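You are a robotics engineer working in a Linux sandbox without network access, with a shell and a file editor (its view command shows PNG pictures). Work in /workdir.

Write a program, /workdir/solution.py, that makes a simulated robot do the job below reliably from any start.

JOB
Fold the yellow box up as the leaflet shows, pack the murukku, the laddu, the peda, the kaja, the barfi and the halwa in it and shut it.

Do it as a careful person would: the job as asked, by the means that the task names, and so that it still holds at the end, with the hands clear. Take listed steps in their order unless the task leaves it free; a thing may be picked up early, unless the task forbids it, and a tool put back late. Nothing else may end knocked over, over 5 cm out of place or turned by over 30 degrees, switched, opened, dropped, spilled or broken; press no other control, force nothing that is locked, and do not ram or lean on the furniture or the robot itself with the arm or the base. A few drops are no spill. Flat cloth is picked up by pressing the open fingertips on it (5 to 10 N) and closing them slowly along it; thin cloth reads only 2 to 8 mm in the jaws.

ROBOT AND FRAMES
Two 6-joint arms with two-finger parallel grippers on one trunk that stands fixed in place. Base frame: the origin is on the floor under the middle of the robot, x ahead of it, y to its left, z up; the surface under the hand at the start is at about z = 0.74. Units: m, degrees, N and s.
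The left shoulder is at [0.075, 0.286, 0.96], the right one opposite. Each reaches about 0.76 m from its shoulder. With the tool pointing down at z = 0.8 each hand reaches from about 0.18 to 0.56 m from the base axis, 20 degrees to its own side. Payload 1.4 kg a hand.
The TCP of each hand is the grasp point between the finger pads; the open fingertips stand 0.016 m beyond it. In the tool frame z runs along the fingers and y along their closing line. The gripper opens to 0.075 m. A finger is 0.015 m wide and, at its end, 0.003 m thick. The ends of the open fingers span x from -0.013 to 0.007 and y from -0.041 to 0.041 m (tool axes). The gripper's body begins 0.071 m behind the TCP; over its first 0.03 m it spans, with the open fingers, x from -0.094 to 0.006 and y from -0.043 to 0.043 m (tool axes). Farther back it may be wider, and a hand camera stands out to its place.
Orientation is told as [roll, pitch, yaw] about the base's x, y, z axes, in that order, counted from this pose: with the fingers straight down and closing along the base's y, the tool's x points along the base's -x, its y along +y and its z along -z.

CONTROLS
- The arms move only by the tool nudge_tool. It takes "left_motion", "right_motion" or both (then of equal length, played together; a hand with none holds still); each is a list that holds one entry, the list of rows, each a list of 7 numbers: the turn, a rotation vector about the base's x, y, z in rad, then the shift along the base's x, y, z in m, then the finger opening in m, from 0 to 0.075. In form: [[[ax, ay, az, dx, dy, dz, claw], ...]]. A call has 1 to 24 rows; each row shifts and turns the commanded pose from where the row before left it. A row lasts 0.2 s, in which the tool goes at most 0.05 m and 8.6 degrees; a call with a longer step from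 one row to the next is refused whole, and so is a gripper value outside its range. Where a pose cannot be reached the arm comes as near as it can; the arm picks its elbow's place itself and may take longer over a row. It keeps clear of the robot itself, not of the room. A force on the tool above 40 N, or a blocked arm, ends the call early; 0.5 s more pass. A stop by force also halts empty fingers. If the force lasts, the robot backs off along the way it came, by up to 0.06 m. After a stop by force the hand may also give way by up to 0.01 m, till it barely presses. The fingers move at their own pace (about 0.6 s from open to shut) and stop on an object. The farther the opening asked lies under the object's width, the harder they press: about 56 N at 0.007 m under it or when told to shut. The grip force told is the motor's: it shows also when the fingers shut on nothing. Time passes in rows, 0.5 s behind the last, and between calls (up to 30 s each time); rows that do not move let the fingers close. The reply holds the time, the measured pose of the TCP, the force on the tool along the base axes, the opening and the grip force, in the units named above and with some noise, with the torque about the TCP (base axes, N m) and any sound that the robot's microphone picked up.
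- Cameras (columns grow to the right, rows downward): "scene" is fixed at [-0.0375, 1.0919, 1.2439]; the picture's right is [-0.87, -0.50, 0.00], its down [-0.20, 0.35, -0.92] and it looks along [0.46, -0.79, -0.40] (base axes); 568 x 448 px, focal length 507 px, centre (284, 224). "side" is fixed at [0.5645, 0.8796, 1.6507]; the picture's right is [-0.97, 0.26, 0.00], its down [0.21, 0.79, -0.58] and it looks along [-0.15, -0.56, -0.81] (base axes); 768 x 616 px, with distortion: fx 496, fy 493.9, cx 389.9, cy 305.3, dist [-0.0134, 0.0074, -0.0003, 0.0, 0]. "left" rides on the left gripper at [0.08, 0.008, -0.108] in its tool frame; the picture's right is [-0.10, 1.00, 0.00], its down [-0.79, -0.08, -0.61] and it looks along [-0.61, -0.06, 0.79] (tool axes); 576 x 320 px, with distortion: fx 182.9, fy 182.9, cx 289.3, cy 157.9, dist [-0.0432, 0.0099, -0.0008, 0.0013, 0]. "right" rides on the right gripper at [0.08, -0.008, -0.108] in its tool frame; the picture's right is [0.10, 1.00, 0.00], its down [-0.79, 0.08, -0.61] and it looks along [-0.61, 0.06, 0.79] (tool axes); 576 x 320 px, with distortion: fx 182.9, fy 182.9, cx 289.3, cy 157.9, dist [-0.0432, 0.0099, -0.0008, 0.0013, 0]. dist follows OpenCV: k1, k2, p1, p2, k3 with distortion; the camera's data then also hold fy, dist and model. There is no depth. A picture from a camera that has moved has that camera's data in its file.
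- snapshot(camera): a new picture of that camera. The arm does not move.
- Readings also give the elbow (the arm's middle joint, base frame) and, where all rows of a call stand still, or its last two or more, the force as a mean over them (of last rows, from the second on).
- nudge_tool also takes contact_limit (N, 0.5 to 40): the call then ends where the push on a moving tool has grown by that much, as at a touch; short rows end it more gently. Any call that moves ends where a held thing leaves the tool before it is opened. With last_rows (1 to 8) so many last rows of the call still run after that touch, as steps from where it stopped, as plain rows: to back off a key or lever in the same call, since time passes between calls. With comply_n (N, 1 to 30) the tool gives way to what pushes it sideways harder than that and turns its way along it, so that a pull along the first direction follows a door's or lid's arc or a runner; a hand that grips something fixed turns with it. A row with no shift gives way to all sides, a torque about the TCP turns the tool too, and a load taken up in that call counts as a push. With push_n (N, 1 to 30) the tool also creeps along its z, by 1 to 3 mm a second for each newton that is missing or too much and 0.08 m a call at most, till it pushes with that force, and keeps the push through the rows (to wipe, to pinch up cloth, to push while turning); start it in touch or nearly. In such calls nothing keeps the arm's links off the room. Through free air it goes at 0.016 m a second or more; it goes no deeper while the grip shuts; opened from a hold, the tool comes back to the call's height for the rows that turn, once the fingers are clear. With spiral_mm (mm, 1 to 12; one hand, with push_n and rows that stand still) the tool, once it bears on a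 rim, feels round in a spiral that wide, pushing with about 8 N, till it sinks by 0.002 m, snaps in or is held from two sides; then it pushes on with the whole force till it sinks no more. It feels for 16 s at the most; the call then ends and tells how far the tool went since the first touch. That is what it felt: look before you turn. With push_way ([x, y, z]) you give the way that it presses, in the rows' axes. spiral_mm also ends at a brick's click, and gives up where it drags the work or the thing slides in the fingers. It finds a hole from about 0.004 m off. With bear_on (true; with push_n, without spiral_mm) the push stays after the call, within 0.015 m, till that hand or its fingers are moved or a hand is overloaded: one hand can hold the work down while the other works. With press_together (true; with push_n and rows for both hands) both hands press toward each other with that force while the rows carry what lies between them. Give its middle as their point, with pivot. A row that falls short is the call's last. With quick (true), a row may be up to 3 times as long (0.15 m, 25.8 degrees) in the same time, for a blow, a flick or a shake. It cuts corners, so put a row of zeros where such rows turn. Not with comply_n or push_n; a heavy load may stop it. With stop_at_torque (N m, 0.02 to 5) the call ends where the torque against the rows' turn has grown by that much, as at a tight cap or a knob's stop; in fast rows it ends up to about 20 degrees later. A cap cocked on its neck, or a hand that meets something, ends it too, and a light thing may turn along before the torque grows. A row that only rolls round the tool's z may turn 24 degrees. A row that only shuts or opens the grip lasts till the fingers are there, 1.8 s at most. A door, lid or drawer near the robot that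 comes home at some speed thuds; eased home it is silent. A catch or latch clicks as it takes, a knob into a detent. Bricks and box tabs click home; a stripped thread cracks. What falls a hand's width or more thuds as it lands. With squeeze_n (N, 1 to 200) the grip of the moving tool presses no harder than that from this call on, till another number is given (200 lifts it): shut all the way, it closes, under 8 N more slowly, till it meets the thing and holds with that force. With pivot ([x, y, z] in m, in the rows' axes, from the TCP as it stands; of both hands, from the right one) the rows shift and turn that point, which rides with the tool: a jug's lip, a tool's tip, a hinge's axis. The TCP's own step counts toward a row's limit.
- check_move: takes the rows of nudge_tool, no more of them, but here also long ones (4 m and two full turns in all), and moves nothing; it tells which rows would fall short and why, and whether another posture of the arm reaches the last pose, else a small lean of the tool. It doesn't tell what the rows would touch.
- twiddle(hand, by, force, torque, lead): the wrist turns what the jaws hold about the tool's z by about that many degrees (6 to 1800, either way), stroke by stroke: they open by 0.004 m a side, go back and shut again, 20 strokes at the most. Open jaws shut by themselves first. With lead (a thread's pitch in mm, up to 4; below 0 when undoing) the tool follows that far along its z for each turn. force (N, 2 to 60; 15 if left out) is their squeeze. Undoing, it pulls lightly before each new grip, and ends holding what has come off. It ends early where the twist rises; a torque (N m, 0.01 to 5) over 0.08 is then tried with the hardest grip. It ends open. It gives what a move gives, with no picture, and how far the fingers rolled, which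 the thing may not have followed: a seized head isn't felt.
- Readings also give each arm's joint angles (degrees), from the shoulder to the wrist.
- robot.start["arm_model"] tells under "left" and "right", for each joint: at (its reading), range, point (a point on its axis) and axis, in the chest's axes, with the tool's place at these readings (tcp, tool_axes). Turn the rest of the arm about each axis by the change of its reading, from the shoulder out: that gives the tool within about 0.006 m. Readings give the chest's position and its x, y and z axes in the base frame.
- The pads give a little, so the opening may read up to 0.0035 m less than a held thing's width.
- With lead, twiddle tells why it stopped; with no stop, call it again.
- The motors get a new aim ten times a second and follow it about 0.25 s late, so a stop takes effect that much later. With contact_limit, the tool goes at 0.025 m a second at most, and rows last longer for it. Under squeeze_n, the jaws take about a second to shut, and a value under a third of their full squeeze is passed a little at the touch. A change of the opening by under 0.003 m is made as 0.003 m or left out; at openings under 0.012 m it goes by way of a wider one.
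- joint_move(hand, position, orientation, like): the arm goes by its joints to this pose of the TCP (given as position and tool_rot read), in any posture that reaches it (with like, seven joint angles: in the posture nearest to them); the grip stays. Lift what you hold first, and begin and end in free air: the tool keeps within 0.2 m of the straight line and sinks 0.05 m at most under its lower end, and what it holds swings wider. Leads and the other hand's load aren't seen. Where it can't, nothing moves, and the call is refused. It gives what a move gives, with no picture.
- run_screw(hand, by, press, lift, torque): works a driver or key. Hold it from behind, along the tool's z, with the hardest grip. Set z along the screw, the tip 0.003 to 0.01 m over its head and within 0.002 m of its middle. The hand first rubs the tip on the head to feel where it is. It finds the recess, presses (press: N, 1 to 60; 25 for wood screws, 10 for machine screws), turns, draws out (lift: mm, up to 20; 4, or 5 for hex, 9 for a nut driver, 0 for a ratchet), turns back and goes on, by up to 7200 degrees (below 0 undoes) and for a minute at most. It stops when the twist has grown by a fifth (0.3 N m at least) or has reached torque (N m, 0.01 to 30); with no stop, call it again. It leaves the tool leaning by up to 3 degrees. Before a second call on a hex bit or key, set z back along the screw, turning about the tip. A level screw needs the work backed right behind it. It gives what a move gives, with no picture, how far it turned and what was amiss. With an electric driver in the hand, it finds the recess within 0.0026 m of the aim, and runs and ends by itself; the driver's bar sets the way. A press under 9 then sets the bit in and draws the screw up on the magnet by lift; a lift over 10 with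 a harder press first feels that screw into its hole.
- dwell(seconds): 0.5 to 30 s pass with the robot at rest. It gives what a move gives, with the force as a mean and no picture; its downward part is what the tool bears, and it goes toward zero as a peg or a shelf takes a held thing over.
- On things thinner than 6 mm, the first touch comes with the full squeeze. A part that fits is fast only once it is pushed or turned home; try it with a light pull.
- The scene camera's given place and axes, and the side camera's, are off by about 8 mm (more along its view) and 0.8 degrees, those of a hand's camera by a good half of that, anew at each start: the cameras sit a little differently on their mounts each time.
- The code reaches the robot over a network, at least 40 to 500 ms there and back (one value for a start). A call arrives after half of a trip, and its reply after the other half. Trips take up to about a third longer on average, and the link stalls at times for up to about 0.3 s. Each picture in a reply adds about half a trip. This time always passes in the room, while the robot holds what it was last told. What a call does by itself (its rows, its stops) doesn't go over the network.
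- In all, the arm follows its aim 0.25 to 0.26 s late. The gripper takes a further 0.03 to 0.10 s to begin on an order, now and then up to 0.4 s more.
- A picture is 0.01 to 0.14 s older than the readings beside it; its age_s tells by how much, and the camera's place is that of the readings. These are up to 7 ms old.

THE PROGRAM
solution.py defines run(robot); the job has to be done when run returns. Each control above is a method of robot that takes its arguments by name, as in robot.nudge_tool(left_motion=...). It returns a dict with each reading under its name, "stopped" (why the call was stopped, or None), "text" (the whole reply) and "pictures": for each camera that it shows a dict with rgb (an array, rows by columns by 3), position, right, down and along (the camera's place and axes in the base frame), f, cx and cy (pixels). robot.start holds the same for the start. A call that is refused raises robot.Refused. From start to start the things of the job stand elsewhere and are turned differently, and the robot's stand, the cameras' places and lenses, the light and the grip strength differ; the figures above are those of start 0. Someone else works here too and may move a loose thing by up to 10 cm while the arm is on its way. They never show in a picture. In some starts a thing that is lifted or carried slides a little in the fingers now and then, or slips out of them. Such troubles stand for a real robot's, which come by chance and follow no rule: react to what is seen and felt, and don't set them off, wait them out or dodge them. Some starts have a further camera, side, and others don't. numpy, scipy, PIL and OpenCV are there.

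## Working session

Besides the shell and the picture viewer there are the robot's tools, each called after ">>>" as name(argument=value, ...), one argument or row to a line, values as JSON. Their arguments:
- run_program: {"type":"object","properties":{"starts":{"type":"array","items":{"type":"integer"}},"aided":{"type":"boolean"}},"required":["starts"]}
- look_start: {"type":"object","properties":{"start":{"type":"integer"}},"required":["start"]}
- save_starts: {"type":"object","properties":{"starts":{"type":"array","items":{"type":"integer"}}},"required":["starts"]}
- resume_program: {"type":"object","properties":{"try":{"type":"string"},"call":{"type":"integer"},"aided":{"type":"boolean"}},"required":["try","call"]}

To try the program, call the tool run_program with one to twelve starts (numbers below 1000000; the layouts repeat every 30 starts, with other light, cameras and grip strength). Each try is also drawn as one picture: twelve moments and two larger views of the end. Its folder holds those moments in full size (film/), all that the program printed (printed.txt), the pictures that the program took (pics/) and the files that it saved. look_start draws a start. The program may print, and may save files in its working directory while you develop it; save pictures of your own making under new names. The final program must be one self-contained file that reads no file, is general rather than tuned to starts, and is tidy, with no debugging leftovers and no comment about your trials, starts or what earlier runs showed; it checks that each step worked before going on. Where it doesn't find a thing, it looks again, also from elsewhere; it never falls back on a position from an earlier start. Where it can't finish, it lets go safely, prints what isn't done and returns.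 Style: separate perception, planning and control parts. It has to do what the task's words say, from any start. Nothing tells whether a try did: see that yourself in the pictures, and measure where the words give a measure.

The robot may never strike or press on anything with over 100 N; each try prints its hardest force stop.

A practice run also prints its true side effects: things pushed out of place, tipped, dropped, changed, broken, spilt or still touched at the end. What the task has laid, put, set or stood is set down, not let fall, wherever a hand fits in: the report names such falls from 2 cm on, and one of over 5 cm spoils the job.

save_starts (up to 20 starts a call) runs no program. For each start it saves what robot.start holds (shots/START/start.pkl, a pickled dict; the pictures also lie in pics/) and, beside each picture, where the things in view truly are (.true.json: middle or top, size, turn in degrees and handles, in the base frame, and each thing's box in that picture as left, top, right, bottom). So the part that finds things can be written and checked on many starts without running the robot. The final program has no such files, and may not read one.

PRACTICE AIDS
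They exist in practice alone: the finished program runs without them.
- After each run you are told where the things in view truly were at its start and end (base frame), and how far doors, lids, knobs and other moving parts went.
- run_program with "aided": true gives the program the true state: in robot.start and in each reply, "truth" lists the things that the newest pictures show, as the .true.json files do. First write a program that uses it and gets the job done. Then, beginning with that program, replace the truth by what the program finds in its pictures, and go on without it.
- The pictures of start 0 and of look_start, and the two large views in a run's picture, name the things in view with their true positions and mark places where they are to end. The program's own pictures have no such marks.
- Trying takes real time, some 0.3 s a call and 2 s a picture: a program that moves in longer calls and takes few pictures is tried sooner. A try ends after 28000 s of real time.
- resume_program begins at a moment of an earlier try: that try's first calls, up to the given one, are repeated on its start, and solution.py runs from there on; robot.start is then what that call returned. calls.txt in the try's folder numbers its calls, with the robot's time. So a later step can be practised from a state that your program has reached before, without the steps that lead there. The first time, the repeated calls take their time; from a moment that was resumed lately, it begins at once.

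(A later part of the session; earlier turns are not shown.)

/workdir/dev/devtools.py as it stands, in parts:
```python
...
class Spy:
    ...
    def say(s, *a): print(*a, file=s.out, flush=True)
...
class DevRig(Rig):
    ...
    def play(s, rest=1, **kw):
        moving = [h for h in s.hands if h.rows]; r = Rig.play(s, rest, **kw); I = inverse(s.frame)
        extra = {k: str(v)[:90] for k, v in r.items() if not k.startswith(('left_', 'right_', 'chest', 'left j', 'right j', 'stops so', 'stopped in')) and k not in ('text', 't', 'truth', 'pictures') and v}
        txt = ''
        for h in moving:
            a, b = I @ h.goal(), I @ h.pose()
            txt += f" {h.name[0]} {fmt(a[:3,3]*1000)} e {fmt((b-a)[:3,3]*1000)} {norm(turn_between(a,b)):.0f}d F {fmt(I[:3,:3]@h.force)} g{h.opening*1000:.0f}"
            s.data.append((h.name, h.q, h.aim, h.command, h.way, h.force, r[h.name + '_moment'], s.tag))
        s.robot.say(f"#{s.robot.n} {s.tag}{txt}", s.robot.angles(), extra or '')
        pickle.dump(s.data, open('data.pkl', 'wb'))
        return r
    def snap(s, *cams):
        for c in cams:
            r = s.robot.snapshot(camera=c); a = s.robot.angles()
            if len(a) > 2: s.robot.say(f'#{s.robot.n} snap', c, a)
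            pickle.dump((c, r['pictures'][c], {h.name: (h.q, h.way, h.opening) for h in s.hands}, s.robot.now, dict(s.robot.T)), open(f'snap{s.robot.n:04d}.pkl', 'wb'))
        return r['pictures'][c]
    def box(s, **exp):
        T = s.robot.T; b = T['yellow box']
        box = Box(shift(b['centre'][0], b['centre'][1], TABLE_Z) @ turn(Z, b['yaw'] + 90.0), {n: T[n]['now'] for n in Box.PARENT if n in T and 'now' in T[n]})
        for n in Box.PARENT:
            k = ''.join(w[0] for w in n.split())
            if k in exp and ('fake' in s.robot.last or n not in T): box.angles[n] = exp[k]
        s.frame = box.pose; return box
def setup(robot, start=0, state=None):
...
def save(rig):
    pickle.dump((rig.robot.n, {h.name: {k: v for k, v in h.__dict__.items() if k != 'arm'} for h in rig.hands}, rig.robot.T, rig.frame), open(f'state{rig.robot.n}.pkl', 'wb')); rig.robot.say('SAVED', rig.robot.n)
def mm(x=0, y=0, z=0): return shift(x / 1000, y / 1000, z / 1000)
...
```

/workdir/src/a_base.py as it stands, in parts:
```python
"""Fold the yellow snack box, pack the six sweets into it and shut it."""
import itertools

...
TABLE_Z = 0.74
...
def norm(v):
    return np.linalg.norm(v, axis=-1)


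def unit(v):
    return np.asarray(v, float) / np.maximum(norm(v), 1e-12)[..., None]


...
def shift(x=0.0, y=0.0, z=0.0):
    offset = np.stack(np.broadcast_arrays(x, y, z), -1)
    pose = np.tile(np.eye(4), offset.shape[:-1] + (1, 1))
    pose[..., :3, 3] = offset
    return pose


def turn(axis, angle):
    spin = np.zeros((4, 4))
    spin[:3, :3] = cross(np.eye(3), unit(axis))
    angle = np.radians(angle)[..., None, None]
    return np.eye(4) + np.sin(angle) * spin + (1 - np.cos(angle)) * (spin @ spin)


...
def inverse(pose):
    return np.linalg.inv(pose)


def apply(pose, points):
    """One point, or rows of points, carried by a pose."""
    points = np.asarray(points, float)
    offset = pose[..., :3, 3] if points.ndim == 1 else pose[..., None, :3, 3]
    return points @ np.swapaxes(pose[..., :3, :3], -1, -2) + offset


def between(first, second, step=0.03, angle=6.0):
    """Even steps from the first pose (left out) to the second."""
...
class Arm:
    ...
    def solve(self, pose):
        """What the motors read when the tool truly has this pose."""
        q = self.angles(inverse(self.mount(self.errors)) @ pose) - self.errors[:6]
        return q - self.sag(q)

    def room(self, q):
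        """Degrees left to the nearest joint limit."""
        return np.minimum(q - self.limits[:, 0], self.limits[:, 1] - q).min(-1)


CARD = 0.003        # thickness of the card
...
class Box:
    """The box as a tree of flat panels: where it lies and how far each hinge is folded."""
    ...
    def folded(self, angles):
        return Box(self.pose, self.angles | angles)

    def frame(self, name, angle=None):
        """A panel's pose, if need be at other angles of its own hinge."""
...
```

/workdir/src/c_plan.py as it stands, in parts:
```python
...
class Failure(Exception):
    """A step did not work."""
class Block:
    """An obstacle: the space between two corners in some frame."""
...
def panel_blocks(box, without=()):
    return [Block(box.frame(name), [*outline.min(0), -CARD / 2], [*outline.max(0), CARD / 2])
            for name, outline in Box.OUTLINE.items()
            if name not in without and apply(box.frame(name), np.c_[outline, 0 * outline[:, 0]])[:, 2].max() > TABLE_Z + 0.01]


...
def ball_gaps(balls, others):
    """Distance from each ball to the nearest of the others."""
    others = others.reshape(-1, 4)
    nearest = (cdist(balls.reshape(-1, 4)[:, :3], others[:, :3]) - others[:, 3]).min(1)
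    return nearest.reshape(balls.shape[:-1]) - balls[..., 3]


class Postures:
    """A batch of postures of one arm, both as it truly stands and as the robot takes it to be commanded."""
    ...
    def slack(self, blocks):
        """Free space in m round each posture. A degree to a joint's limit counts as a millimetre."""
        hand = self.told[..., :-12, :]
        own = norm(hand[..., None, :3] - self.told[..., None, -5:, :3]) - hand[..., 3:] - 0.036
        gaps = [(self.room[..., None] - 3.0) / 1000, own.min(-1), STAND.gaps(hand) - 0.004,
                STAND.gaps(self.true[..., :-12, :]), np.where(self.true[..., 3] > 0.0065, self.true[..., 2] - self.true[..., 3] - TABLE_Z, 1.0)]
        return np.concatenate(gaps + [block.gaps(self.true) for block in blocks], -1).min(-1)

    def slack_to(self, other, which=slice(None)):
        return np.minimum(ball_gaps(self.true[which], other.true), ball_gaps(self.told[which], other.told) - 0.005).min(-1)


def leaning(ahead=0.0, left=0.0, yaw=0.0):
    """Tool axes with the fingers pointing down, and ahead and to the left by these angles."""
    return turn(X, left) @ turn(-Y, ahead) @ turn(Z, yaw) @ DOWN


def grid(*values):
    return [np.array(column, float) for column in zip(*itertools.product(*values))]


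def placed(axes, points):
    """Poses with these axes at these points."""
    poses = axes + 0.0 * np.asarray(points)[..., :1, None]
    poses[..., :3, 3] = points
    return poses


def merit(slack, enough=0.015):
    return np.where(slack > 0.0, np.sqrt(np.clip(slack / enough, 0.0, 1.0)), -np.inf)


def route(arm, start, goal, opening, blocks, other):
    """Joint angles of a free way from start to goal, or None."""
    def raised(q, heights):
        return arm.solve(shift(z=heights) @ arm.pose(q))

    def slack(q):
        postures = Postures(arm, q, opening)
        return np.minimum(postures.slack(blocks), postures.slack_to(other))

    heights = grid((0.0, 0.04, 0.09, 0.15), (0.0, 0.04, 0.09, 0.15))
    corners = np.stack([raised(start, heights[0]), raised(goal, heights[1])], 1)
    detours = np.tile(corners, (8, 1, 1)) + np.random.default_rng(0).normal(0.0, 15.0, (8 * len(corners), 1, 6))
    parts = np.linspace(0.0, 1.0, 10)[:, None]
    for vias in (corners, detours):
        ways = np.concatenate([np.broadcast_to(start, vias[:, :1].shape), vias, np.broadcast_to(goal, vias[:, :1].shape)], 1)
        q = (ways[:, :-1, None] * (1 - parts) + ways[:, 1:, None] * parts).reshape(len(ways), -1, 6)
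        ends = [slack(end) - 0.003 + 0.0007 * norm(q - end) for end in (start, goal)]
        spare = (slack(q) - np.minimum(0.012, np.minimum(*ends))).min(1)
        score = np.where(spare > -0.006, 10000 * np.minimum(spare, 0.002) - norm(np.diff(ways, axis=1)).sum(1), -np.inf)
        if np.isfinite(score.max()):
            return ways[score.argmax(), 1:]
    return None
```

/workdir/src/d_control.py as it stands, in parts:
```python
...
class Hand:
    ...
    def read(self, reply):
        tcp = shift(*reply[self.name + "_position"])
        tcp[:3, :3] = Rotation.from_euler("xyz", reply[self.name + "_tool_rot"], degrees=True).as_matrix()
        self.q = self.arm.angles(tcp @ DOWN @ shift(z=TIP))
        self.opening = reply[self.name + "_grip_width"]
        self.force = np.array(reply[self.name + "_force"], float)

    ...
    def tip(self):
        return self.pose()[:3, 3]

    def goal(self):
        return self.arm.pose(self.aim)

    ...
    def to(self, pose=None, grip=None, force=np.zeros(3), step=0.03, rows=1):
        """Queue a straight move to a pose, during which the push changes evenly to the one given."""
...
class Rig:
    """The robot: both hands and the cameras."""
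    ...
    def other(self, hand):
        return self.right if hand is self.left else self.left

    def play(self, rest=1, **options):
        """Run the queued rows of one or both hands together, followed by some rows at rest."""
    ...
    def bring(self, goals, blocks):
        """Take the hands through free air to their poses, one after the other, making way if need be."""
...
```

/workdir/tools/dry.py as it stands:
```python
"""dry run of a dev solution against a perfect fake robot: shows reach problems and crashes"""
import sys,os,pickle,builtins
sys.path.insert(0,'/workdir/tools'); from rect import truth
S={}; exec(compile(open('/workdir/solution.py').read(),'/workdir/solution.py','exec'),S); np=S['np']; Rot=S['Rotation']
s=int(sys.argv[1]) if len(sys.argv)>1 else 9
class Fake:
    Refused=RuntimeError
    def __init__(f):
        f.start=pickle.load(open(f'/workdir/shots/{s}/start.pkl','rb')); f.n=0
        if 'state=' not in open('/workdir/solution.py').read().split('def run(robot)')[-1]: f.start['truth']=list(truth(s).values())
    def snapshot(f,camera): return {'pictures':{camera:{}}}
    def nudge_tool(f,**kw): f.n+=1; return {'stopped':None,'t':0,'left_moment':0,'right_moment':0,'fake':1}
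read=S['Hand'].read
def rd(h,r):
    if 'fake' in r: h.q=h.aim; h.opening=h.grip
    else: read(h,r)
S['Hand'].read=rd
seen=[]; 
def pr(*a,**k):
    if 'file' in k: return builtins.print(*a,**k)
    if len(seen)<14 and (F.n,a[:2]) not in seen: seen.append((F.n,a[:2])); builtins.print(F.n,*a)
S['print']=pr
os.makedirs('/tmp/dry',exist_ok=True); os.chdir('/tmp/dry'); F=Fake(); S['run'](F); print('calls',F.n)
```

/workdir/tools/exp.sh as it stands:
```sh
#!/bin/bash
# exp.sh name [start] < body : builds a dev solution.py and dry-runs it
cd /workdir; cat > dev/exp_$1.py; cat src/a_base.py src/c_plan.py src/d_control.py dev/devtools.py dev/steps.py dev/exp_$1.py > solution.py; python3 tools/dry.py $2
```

```bash
cd /workdir && python3 - <<'E'
s=open('src/c_plan.py').read()
s=s.replace("""    def slack_to(self, other, which=slice(None)):
        return np.minimum(ball_gaps(self.true[which], other.true), ball_gaps(self.told[which], other.told) - 0.005).min(-1)
""","""    def slack_to(self, other):
        return np.minimum(ball_gaps(self.true, other.true), ball_gaps(self.told, other.told) - 0.005).min(-1)

    def __getitem__(self, which):
        part = copy.copy(self)
        part.true, part.told, part.room = self.true[which], self.told[which], self.room[which]
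        return part
""")
s=s.replace("def route(",'''def bulge(axes, way, depth=0.0):
    """How far the shut fingers stand out that way from the point between their tips, down to some depth."""
    ends = np.array([(x, y, 0.0) for x in (-0.006, 0.006) for y in (-0.004, 0.004)])
    above = np.array([(x, y * (0.004 + 0.2 * depth), -depth) for x in (-0.006 - 0.6 * depth, 0.005) for y in (-1, 1)])
    return ((np.asarray(way)[..., None, :] @ axes[..., :3, :3]) * np.vstack([ends, above])).sum(-1).max(-1)[..., None]


class Options:
    """Ways in which a hand could do one thing: paths of poses, rated by the free space round them."""

    def __init__(self, hand, paths, costs, blocks, opening=0.0, force=np.zeros(3), keep=150):
        count = paths.shape[1]
        some = np.unique(np.linspace(0, count - 1, 9).round().astype(int))
        q = hand.arm.solve(paths[:, some])
        reached = np.flatnonzero(hand.arm.room(q).min(1) > 3.0)
        postures = Postures(hand.arm, q[reached], np.broadcast_to(opening, count)[some], np.broadcast_to(force, (count, 3))[some])
        scores = merit(postures.slack(blocks).min(1)) - costs[reached]
        order = np.argsort(-scores)[:min(keep, np.isfinite(scores).sum())]
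        self.hand, self.numbers, self.scores, self.postures = hand, reached[order], scores[order], postures[order]
        self.paths = paths[self.numbers]


def best_pair(choices, task):
    """Of pairs of options for the two hands, the two paths that go best together."""
    best, top = None, -np.inf
    for first, second in choices:
        for k, score in enumerate(first.scores[:25] if len(second.scores) else ()):
            if score + second.scores[0] + 1.0 <= top:
                break
            totals = score + second.scores + merit(second.postures.slack_to(first.postures[k]).min(1), 0.025)
            if totals.max() > top:
                best, top = ((first, k), (second, totals.argmax())), totals.max()
    if best is None:
        raise Failure("the hands have no room to " + task)
    best_pair.log = (top, best)
    return [(options.hand, options.paths[k]) for options, k in best]


def press_poses(pose, spots):
    """Poses of shut fingers that stand on these spots of the flat card, and how awkward each is."""
    ahead, left, yaw = grid((0, 15, 30, 42), (-40, -27, -14, 0, 14, 27, 40), (-100, -65, -30, 0, 30, 65, 100))
    axes = (pose @ leaning(ahead, left, yaw))[:, None]
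    points = apply(pose, np.c_[spots, np.full(len(spots), CARD)])
    poses = placed(axes, points + bulge(axes, -Z) * Z).reshape(-1, 4, 4)
    return poses, 0.8 * (1.0 + poses[:, 2, 2]) + np.repeat(np.abs(yaw), len(spots)) / 2000


def route(''')
open('src/c_plan.py','w').write(s)
s=open('src/a_base.py').read()
s=s.replace("import itertools","import copy\nimport itertools")
open('src/a_base.py','w').write(s)
E
cat > src/e_job.py <<'E'
# ======================================================================== the job

HOLD = 16.0         # N with which one hand holds the floor down


class Job:
    def __init__(self, rig):
        self.rig = rig
        self.box = None
        self.room = []

    def blocks(self, without=()):
        return self.room + panel_blocks(self.box, without)

    def follow(self, hand, poses, ways, extra, push, most, step, grips=None):
        """Push a flap along a path, feeling out the force that it takes. Gives the index that was reached."""
        points = poses[:, :3, 3]
        along = np.r_[0.0, np.cumsum(norm(np.diff(points, axis=0)))]
        reached, stalls = 0, 0
        while along[reached] < along[-1] - 0.2 * step and stalls < 4:
            aim = min(np.searchsorted(along, along[reached] + step), len(points) - 1)
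            hand.to(poses[aim], None if grips is None else grips[aim], extra[aim] + push * ways[aim], rows=3)
            self.rig.tag = f'{aim}/{len(points) - 1} t{push:.1f}'  # DEV
            self.rig.play()
            off = norm(points - hand.tip())
            if off.min() > 0.025:
                break
            stalls = stalls + 1 if along[off.argmin()] < along[reached] + 0.002 else 0
            reached = off.argmin()
            push = np.clip(push + 130.0 * (along[aim] - along[reached]), 0.0, most)
        return reached

    def shut_fingers(self):
        for hand in self.rig.hands:
            if hand.grip > 0.0:
                hand.to(grip=0.0, rows=4)
        self.rig.play()

    def slide(self, target, spots):
        """Slide the box to another pose under the fingertips of both hands."""
        rig, options = self.rig, []
        moves = between(self.box.pose, target, 0.008, 2.0) @ inverse(self.box.pose)
        for hand in rig.hands:
            poses, costs = press_poses(self.box.pose, np.array(spots) * [1, hand.side])
            free = Options(hand, poses[:, None], costs, self.blocks(), keep=400)
            paths = np.concatenate([free.paths, moves[-1] @ free.paths], 1)
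            options.append(Options(hand, paths, 1.0 - free.scores, self.room))
        chosen = best_pair([options[::-1]], "slide the box")
        rig.bring({hand: shift(z=0.06) @ path[0] for hand, path in chosen}, self.blocks())
        for hand, path in chosen:
            hand.to(shift(z=0.012) @ path[0], rows=3).to(path[0], rows=3).to(force=-4.0 * Z, rows=2)
            for move in moves:
                hand.to(move @ path[0], force=1.8 * unit((path[1] - path[0])[:3, 3]) - 4.0 * Z)
        rig.play()
        for hand, path in chosen:
            hand.to(force=-4.0 * Z, rows=2).to(rows=2).to(shift(z=0.07) @ path[1], step=0.015)
        rig.play()
        self.box.pose = target

    def hold_and_reach(self, paths, costs, grips, forces, touched, spots, task):
        """Choose a hand and one of the paths for it, and have the other hand hold the floor down meanwhile."""
        rig = self.rig
        holds, awkward = press_poses(self.box.pose, spots)
        (worker, path), (helper, (hold,)) = best_pair(
            [(Options(hand, paths, costs, self.blocks(touched), grips, forces),
              Options(rig.other(hand), holds[:, None], awkward, self.blocks(), force=-HOLD * Z)) for hand in rig.hands], task)
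        rig.robot.say('PLAN', task, worker.name, round(best_pair.log[0], 2), [(o.numbers[k], round(o.scores[k], 2)) for o, k in best_pair.log[1]])  # DEV
        rig.bring({helper: shift(z=0.06) @ hold, worker: shift(z=0.05) @ path[0]}, self.blocks())
        helper.to(shift(z=0.012) @ hold, rows=3).to(hold, rows=3).to(force=-HOLD * Z, rows=4)
        rig.play()
        return worker, helper, path

    def let_go(self, helper):
        helper.to(force=-5.0 * Z, rows=2).to(rows=2).to(shift(z=0.06) @ helper.goal(), step=0.015)
        self.rig.play()

    def raise_side(self, name):
        """Ratchet a side up by its edge, then crease it so far over that it springs back to upright."""
        rig, side = self.rig, 1 if name == "left side" else -1
        out = self.box.frame(name, 0.0)[:3, 0]

        def stroke(axes, first, last):
            angles = np.arange(first, last + 0.5)
            depth = min(0.0515 * np.sin(np.radians(first)), 0.015)
            flap = self.box.frame(name, angles)
            points = apply(flap, [0.0515, side * 0.03, -CARD / 2]) - depth * np.where(angles[:, None] < 90, Z, flap[:, :3, 0])
            inward = np.interp(angles, (10, 25, 50, 80, 100), (11.0, 9.0, 4.0, 2.0, 0.5)) if depth > 0.003 else np.full(len(angles), 16.0)
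            ways = flap[:, :3, 2] * np.minimum(1.0, (angles - first) / (12 + 0.6 * first))[:, None]
            return placed(axes, points + 0.004 * out + bulge(axes, -Z) * Z), ways, -inward[:, None] * flap[:, :3, 0]

        ahead = np.arange(0.0, 41.0, 5.0)
        paths, ways, extra = stroke((self.box.pose @ leaning(ahead, -2.0 * side))[:, None], 0.0, 140.0)
        paths[:, 0, :3, 3] += 0.008 * out
        worker, helper, path = self.hold_and_reach(paths, ahead / 60, 0.0, 6.0 * ways + extra * np.linspace(1, 0, len(extra))[:, None] ** 2, (name,),
                                                   [(u, -side * 0.025) for u in (-0.06, -0.03, 0.0)], "raise the " + name)
        for _ in range(6):
            first = self.box.angles[name]
            last = 24.0 + 3.0 * first if first < 17.0 else 142.0
            poses, ways, extra = stroke(path[0], first, last)
            aside, down = shift(*(0.008 * out)), -3.0 * Z * (first < 10.0)
            worker.to(aside @ poses[0], step=0.008).to(force=down, rows=2)
            worker.to(poses[0], force=extra[0] / 4 + down, rows=2).to(force=extra[0] + down, rows=3)
            helper.to(force=extra[0] * [-0.5, -0.5, 0.0] - HOLD * Z, rows=len(worker.rows))
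            rig.play()
            reached = self.follow(worker, poses, ways, extra, 6.0 if last < 90 else 5.0, 9.0 if last < 90 else 7.0, 0.011 if last < 90 else 0.014)
            if first + reached > 90.0:
                for k in np.linspace(reached, max(0, int(70 - first)), 5).astype(int):
                    worker.to(poses[k])
                worker.to(aside @ aside @ worker.goal())
            else:
                worker.to(placed(poses[0], [*(poses[0, :2, 3] + 0.016 * out[:2]), poses[reached, 2, 3]]), rows=5)
            helper.to(force=-HOLD * Z, rows=4)
            rig.play()
            self.box.angles[name] = max(first, 0.6 * (first + reached - 12.0))
            if self.box.angles[name] > 70.0:
                break
        worker.to(shift(z=0.04) @ worker.goal())
        self.let_go(helper)

    def fold_ear(self, name):
        """Sweep an ear round, far enough for it to spring back to nearly a right angle."""
        rig = self.rig
        flap = self.box.frame(name, np.arange(self.box.angles[name] - 20.0, 141.0, 4.0))
        ways = flap[:, :3, 2]
        ahead, left, yaw = grid((0, 12, 24, 34), (-24, -12, 0, 12, 24), (-100, -70, -35, 0, 35, 70, 100))
        axes = (self.box.pose @ leaning(ahead, left, yaw))[:, None]
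        points = apply(flap, [0.04, np.sign(flap[0, 2, 1]) * 0.03, -CARD / 2])
        paths = placed(axes, points - bulge(axes, ways, 0.02) * ways)
        side = -np.sign(apply(inverse(self.box.pose), points[0]))
        worker, helper, path = self.hold_and_reach(
            paths, 3.0 * (1.0 + axes[:, 0, 2, 2]), 0.0, 2.0 * ways, (name, Box.PARENT[name]),
            [(u, side[1] * v) for u in (-0.06, -0.02, 0.02, 0.06) for v in (0.02, 0.05)], "fold the " + name)
        worker.to(path[0], step=0.012)
        rig.play()
        reached = self.follow(worker, path, ways, 0.0 * ways, 1.5, 4.0, 0.022)
        for k in np.linspace(reached, max(0, reached - 20), 5).astype(int):
            worker.to(path[k])
        worker.to(shift(z=0.05) @ worker.goal(), step=0.015)
        rig.play()
        self.let_go(helper)
        self.box.angles[name] = 78.0

    def roll_front(self):
        """Raise the front wall by its free edge, roll that over the ears and pinch it home."""
        rig, pose = self.rig, self.box.pose
        ahead = pose[:3, 0]

        def stroke(axes, first, last):
            angles = np.arange(first, last + 0.5)
            boxes = [self.box.folded({"front wall": min(a, 90.0), "wall top": np.clip(a - 90.0, 0.0, 90.0),
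                                      "inner wall": max(a - 180.0, 0.0)}) for a in angles]
            flap = np.array([box.frame("inner wall") for box in boxes])
            depth = min(0.108 * np.sin(np.radians(first)), 0.015)
            points = apply(flap, [0.05, 0.0, -CARD / 2]) - depth * np.where(angles[:, None] < 90, Z, flap[:, :3, 0])
            inside = apply(inverse(pose), points)[:, 0] + 0.0881
            grips = np.where(angles < 180, np.interp(angles, (100, 170), (0.0, 0.064)), inside + np.interp(angles, (180, 205, 230), (0.02, 0.015, 0.0)))
            points -= (grips / 2 + np.interp(angles, (170, 190), (0.004, 0.0)))[:, None] * ahead
            inward = np.interp(angles, (10, 30, 60, 90, 130, 190, 220), (8.0, 7.0, 3.0, 1.0, -1.0, -2.0, -2.0))
            ways = flap[:, :3, 2] * (np.minimum(1.0, (angles - first) / 18.0) * np.interp(angles, (90, 110), (1.0, 2.2)))[:, None]
            ways = np.where(angles[:, None] < 200, ways, -2.2 * Z)
            return placed(axes, points + bulge(axes, -Z) * Z), ways, -inward[:, None] * flap[:, :3, 0], grips

        left, yaw = grid((-24, -16, -8, 0, 8, 16, 24), (-90, 90))
        paths, ways, extra, grips = stroke((pose @ leaning(2.0, left, yaw))[:, None], 0.0, 270.0)
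        paths[:, 0, :3, 3] -= 0.012 * ahead
        paths[:, 200:, 2, 3] += 0.012
        worker, helper, path = self.hold_and_reach(
            paths, np.abs(left) / 80, grips, 3.0 * ways + extra, ("front wall", "wall top", "inner wall", "left front ear", "right front ear"),
            [(u, v) for u in (-0.02, 0.02, 0.06) for v in (-0.05, -0.025, 0.025, 0.05)], "roll the front wall")
        for _ in range(4):
            first = self.box.angles["front wall"]
            last = 34.0 if first < 5.0 else 262.0
            poses, ways, extra, grips = stroke(path[0], first, last)
            aside, down = shift(*(-0.012 * ahead)), -3.0 * Z * (first < 8.0)
            worker.to(aside @ poses[0], step=0.008).to(force=down, rows=2)
            worker.to(poses[0], force=extra[0] / 2 + down, rows=2).to(force=1.3 * extra[0] + down, rows=3)
            rig.play()
            reached = self.follow(worker, poses, ways, extra, 3.0, 6.0, 0.016, grips)
            if last > 90.0:
                break
            worker.to(placed(poses[0], [*(poses[0, :2, 3] - 0.016 * ahead[:2]), poses[reached, 2, 3]]), rows=5)
            rig.play()
            self.box.angles["front wall"] = max(first, 0.6 * (first + reached - 19.0))
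        rig.snap(helper.name); save(rig)  # DEV
        worker.to(poses[-1], 0.0, -5.0 * Z, rows=5)
        rig.play()
        worker.to(rows=2).to(grip=0.04, rows=3).to(shift(z=0.07) @ worker.goal(), step=0.015)
        rig.play()
        self.let_go(helper)


E
cat > dev/steps.py <<'E'
def devjob(robot, start=9, state=None, **exp):
    rig = setup(robot, start, state); job = Job(rig); T = rig.robot.T; t = T['pink tray']; P = shift(*t['centre'][:2], TABLE_Z) @ turn(Z, t['yaw'] + 90.0)
    job.room = [Block(P, [-.14, -.1, 0], [.14, .1, .014]), Block(P, [-.115, -.07, 0], [.115, .075, .04]), Block(np.eye(4), [.45, P[1, 3] + .53, .7], [.8, 1.2, 1.02])]
    def look():
        old = job.box; rig.snap('side'); job.box = rig.box(**exp)
        if old and 'fake' in rig.robot.last: job.box = old
        elif old: job.box.angles = {n: job.box.angles[n] if n in rig.robot.now else a for n, a in old.angles.items()}
        rig.frame = job.box.pose
    job.look = look; job.box = rig.box(**exp)
    return job, rig
def go(rig, tag, **kw): rig.tag = tag; return rig.play(**kw)
def grasp(r, t, slant=0, flip=0):
    """in a flap's frame; slant>0: fingers point toward +y; flip=0: camera toward -y"""
    return mm(r, t, 0) @ turn(Z, -slant) @ np.array([[0, 0, -1, 0], [-1, 0, 0, 0], [0, 1, 0, 0], [0, 0, 0, 1.]]) @ turn(Z, 180. * flip)
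E
sed -i 's#src/d_control.py dev#src/d_control.py src/e_job.py dev#' tools/exp.sh
python3 - <<'E'
s=open('/workdir/dev/devtools.py').read()
s=s.replace("r = Rig.play(s, rest, **kw); I = inverse(s.frame)","r = Rig.play(s, rest, **kw); I = inverse(s.frame)\n        if r is None: return\n        s.tag = s.tag or sys._getframe(1).f_code.co_name")
s=s.replace("        pickle.dump(s.data, open('data.pkl', 'wb'))","        pickle.dump(s.data, open('data.pkl', 'wb')); s.tag = ''")
open('/workdir/dev/devtools.py','w').write(s)
E
time tools/exp.sh 9 <<'E'
@guarded
def run(robot):
    job, rig = devjob(robot); L, R = rig.hands; job.shut_fingers()
    y = float(os.environ.get('BY', 0.145))
    if 'BY' in os.environ:
        job.box.pose = shift(0.36, y, 0.74)
        for b in job.room: b.into = b.into @ shift(y=0.145 - y)
    job.slide(shift(0.36, y, 0.74), [(-0.04, 0.12), (0.02, 0.12)]); job.look()
    for n in ('right side', 'left side'): job.raise_side(n); job.look()
    save(rig)
    for n in ('right front ear', 'left front ear', 'right back ear', 'left back ear'): job.fold_ear(n); job.look()
    save(rig)
    job.slide(shift(0.425, y - 0.02, 0.74), [(u, 0.05) for u in (-0.06, -0.02, 0.02, 0.06)]); job.look(); save(rig)
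    job.roll_front(); job.look(); save(rig)
E
grep PLAN /tmp/dry/log.txt; for y in 0.05 0.27; do BY=$y python3 tools/dry.py; grep PLAN /tmp/dry/log.txt; done
```

```text
calls 171
PLAN raise the right side right 2.88 [(np.int64(0), np.float64(0.94)), (np.int64(202), np.float64(0.93))]
PLAN raise the left side left 2.96 [(np.int64(0), np.float64(1.0)), (np.int64(91), np.float64(0.96))]
PLAN fold the right front ear right 2.98 [(np.int64(20), np.float64(1.0)), (np.int64(143), np.float64(0.98))]
PLAN fold the left front ear left 2.98 [(np.int64(15), np.float64(1.0)), (np.int64(253), np.float64(0.98))]
PLAN fold the right back ear right 2.87 [(np.int64(58), np.float64(0.87)), (np.int64(199), np.float64(1.0))]
PLAN fold the left back ear left 2.98 [(np.int64(17), np.float64(1.0)), (np.int64(185), np.float64(0.98))]
PLAN roll the front wall left 2.47 [(np.int64(2), np.float64(0.57)), (np.int64(472), np.float64(0.9))]
calls 169
PLAN raise the right side right 2.89 [(np.int64(0), np.float64(0.92)), (np.int64(56), np.float64(0.96))]
PLAN raise the left side left 2.96 [(np.int64(0), np.float64(1.0)), (np.int64(90), np.float64(0.96))]
PLAN fold the right front ear right 2.98 [(np.int64(19), np.float64(1.0)), (np.int64(143), np.float64(0.98))]
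PLAN fold the left front ear left 2.98 [(np.int64(14), np.float64(1.0)), (np.int64(253), np.float64(0.98))]
PLAN fold the right back ear right 2.93 [(np.int64(23), np.float64(0.93)), (np.int64(197), np.float64(1.0))]
PLAN fold the left back ear left 2.98 [(np.int64(17), np.float64(1.0)), (np.int64(185), np.float64(0.98))]
PLAN roll the front wall left 2.39 [(np.int64(0), np.float64(0.47)), (np.int64(388), np.float64(0.96))]
5 FAIL the hands have no room to raise the right side
calls 5
real	0m7.209s
user	0m6.649s
sys	0m0.646s
```

```bash
cd /workdir && wc -l src/*.py dev/*.py tools/* && ls runs
```

```text
  237 src/a_base.py
  175 src/c_plan.py
  137 src/d_control.py
  191 src/e_job.py
   21 dev/ba.py
   70 dev/devtools.py
   17 dev/exp_2.py
   27 dev/exp_3.py
   29 dev/exp_4.py
   17 dev/exp_5.py
   16 dev/exp_6.py
   18 dev/exp_7.py
    8 dev/exp_8.py
   14 dev/exp_9.py
  114 dev/exp_cal.py
   21 dev/exp_probe.py
   30 dev/kfit.py
   87 dev/lib.py
   24 dev/lib0.py
   19 dev/offcal.py
   61 dev/pnp.py
   14 dev/steps.py
   16 tools/body.py
   23 tools/dry.py
    3 tools/exp.sh
   18 tools/mont.py
   23 tools/rect.py
   15 tools/stiff.py
   10 tools/summ.py
 1455 total
003_start0
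004_start0
004_start13
004_start9
005_start0
006_start0
007_start0
008_start0
009_start9
010_start9
011_start9
012_start9
013_start9
014_start9
015_start9
016_start9
017_start0
017_start9
```

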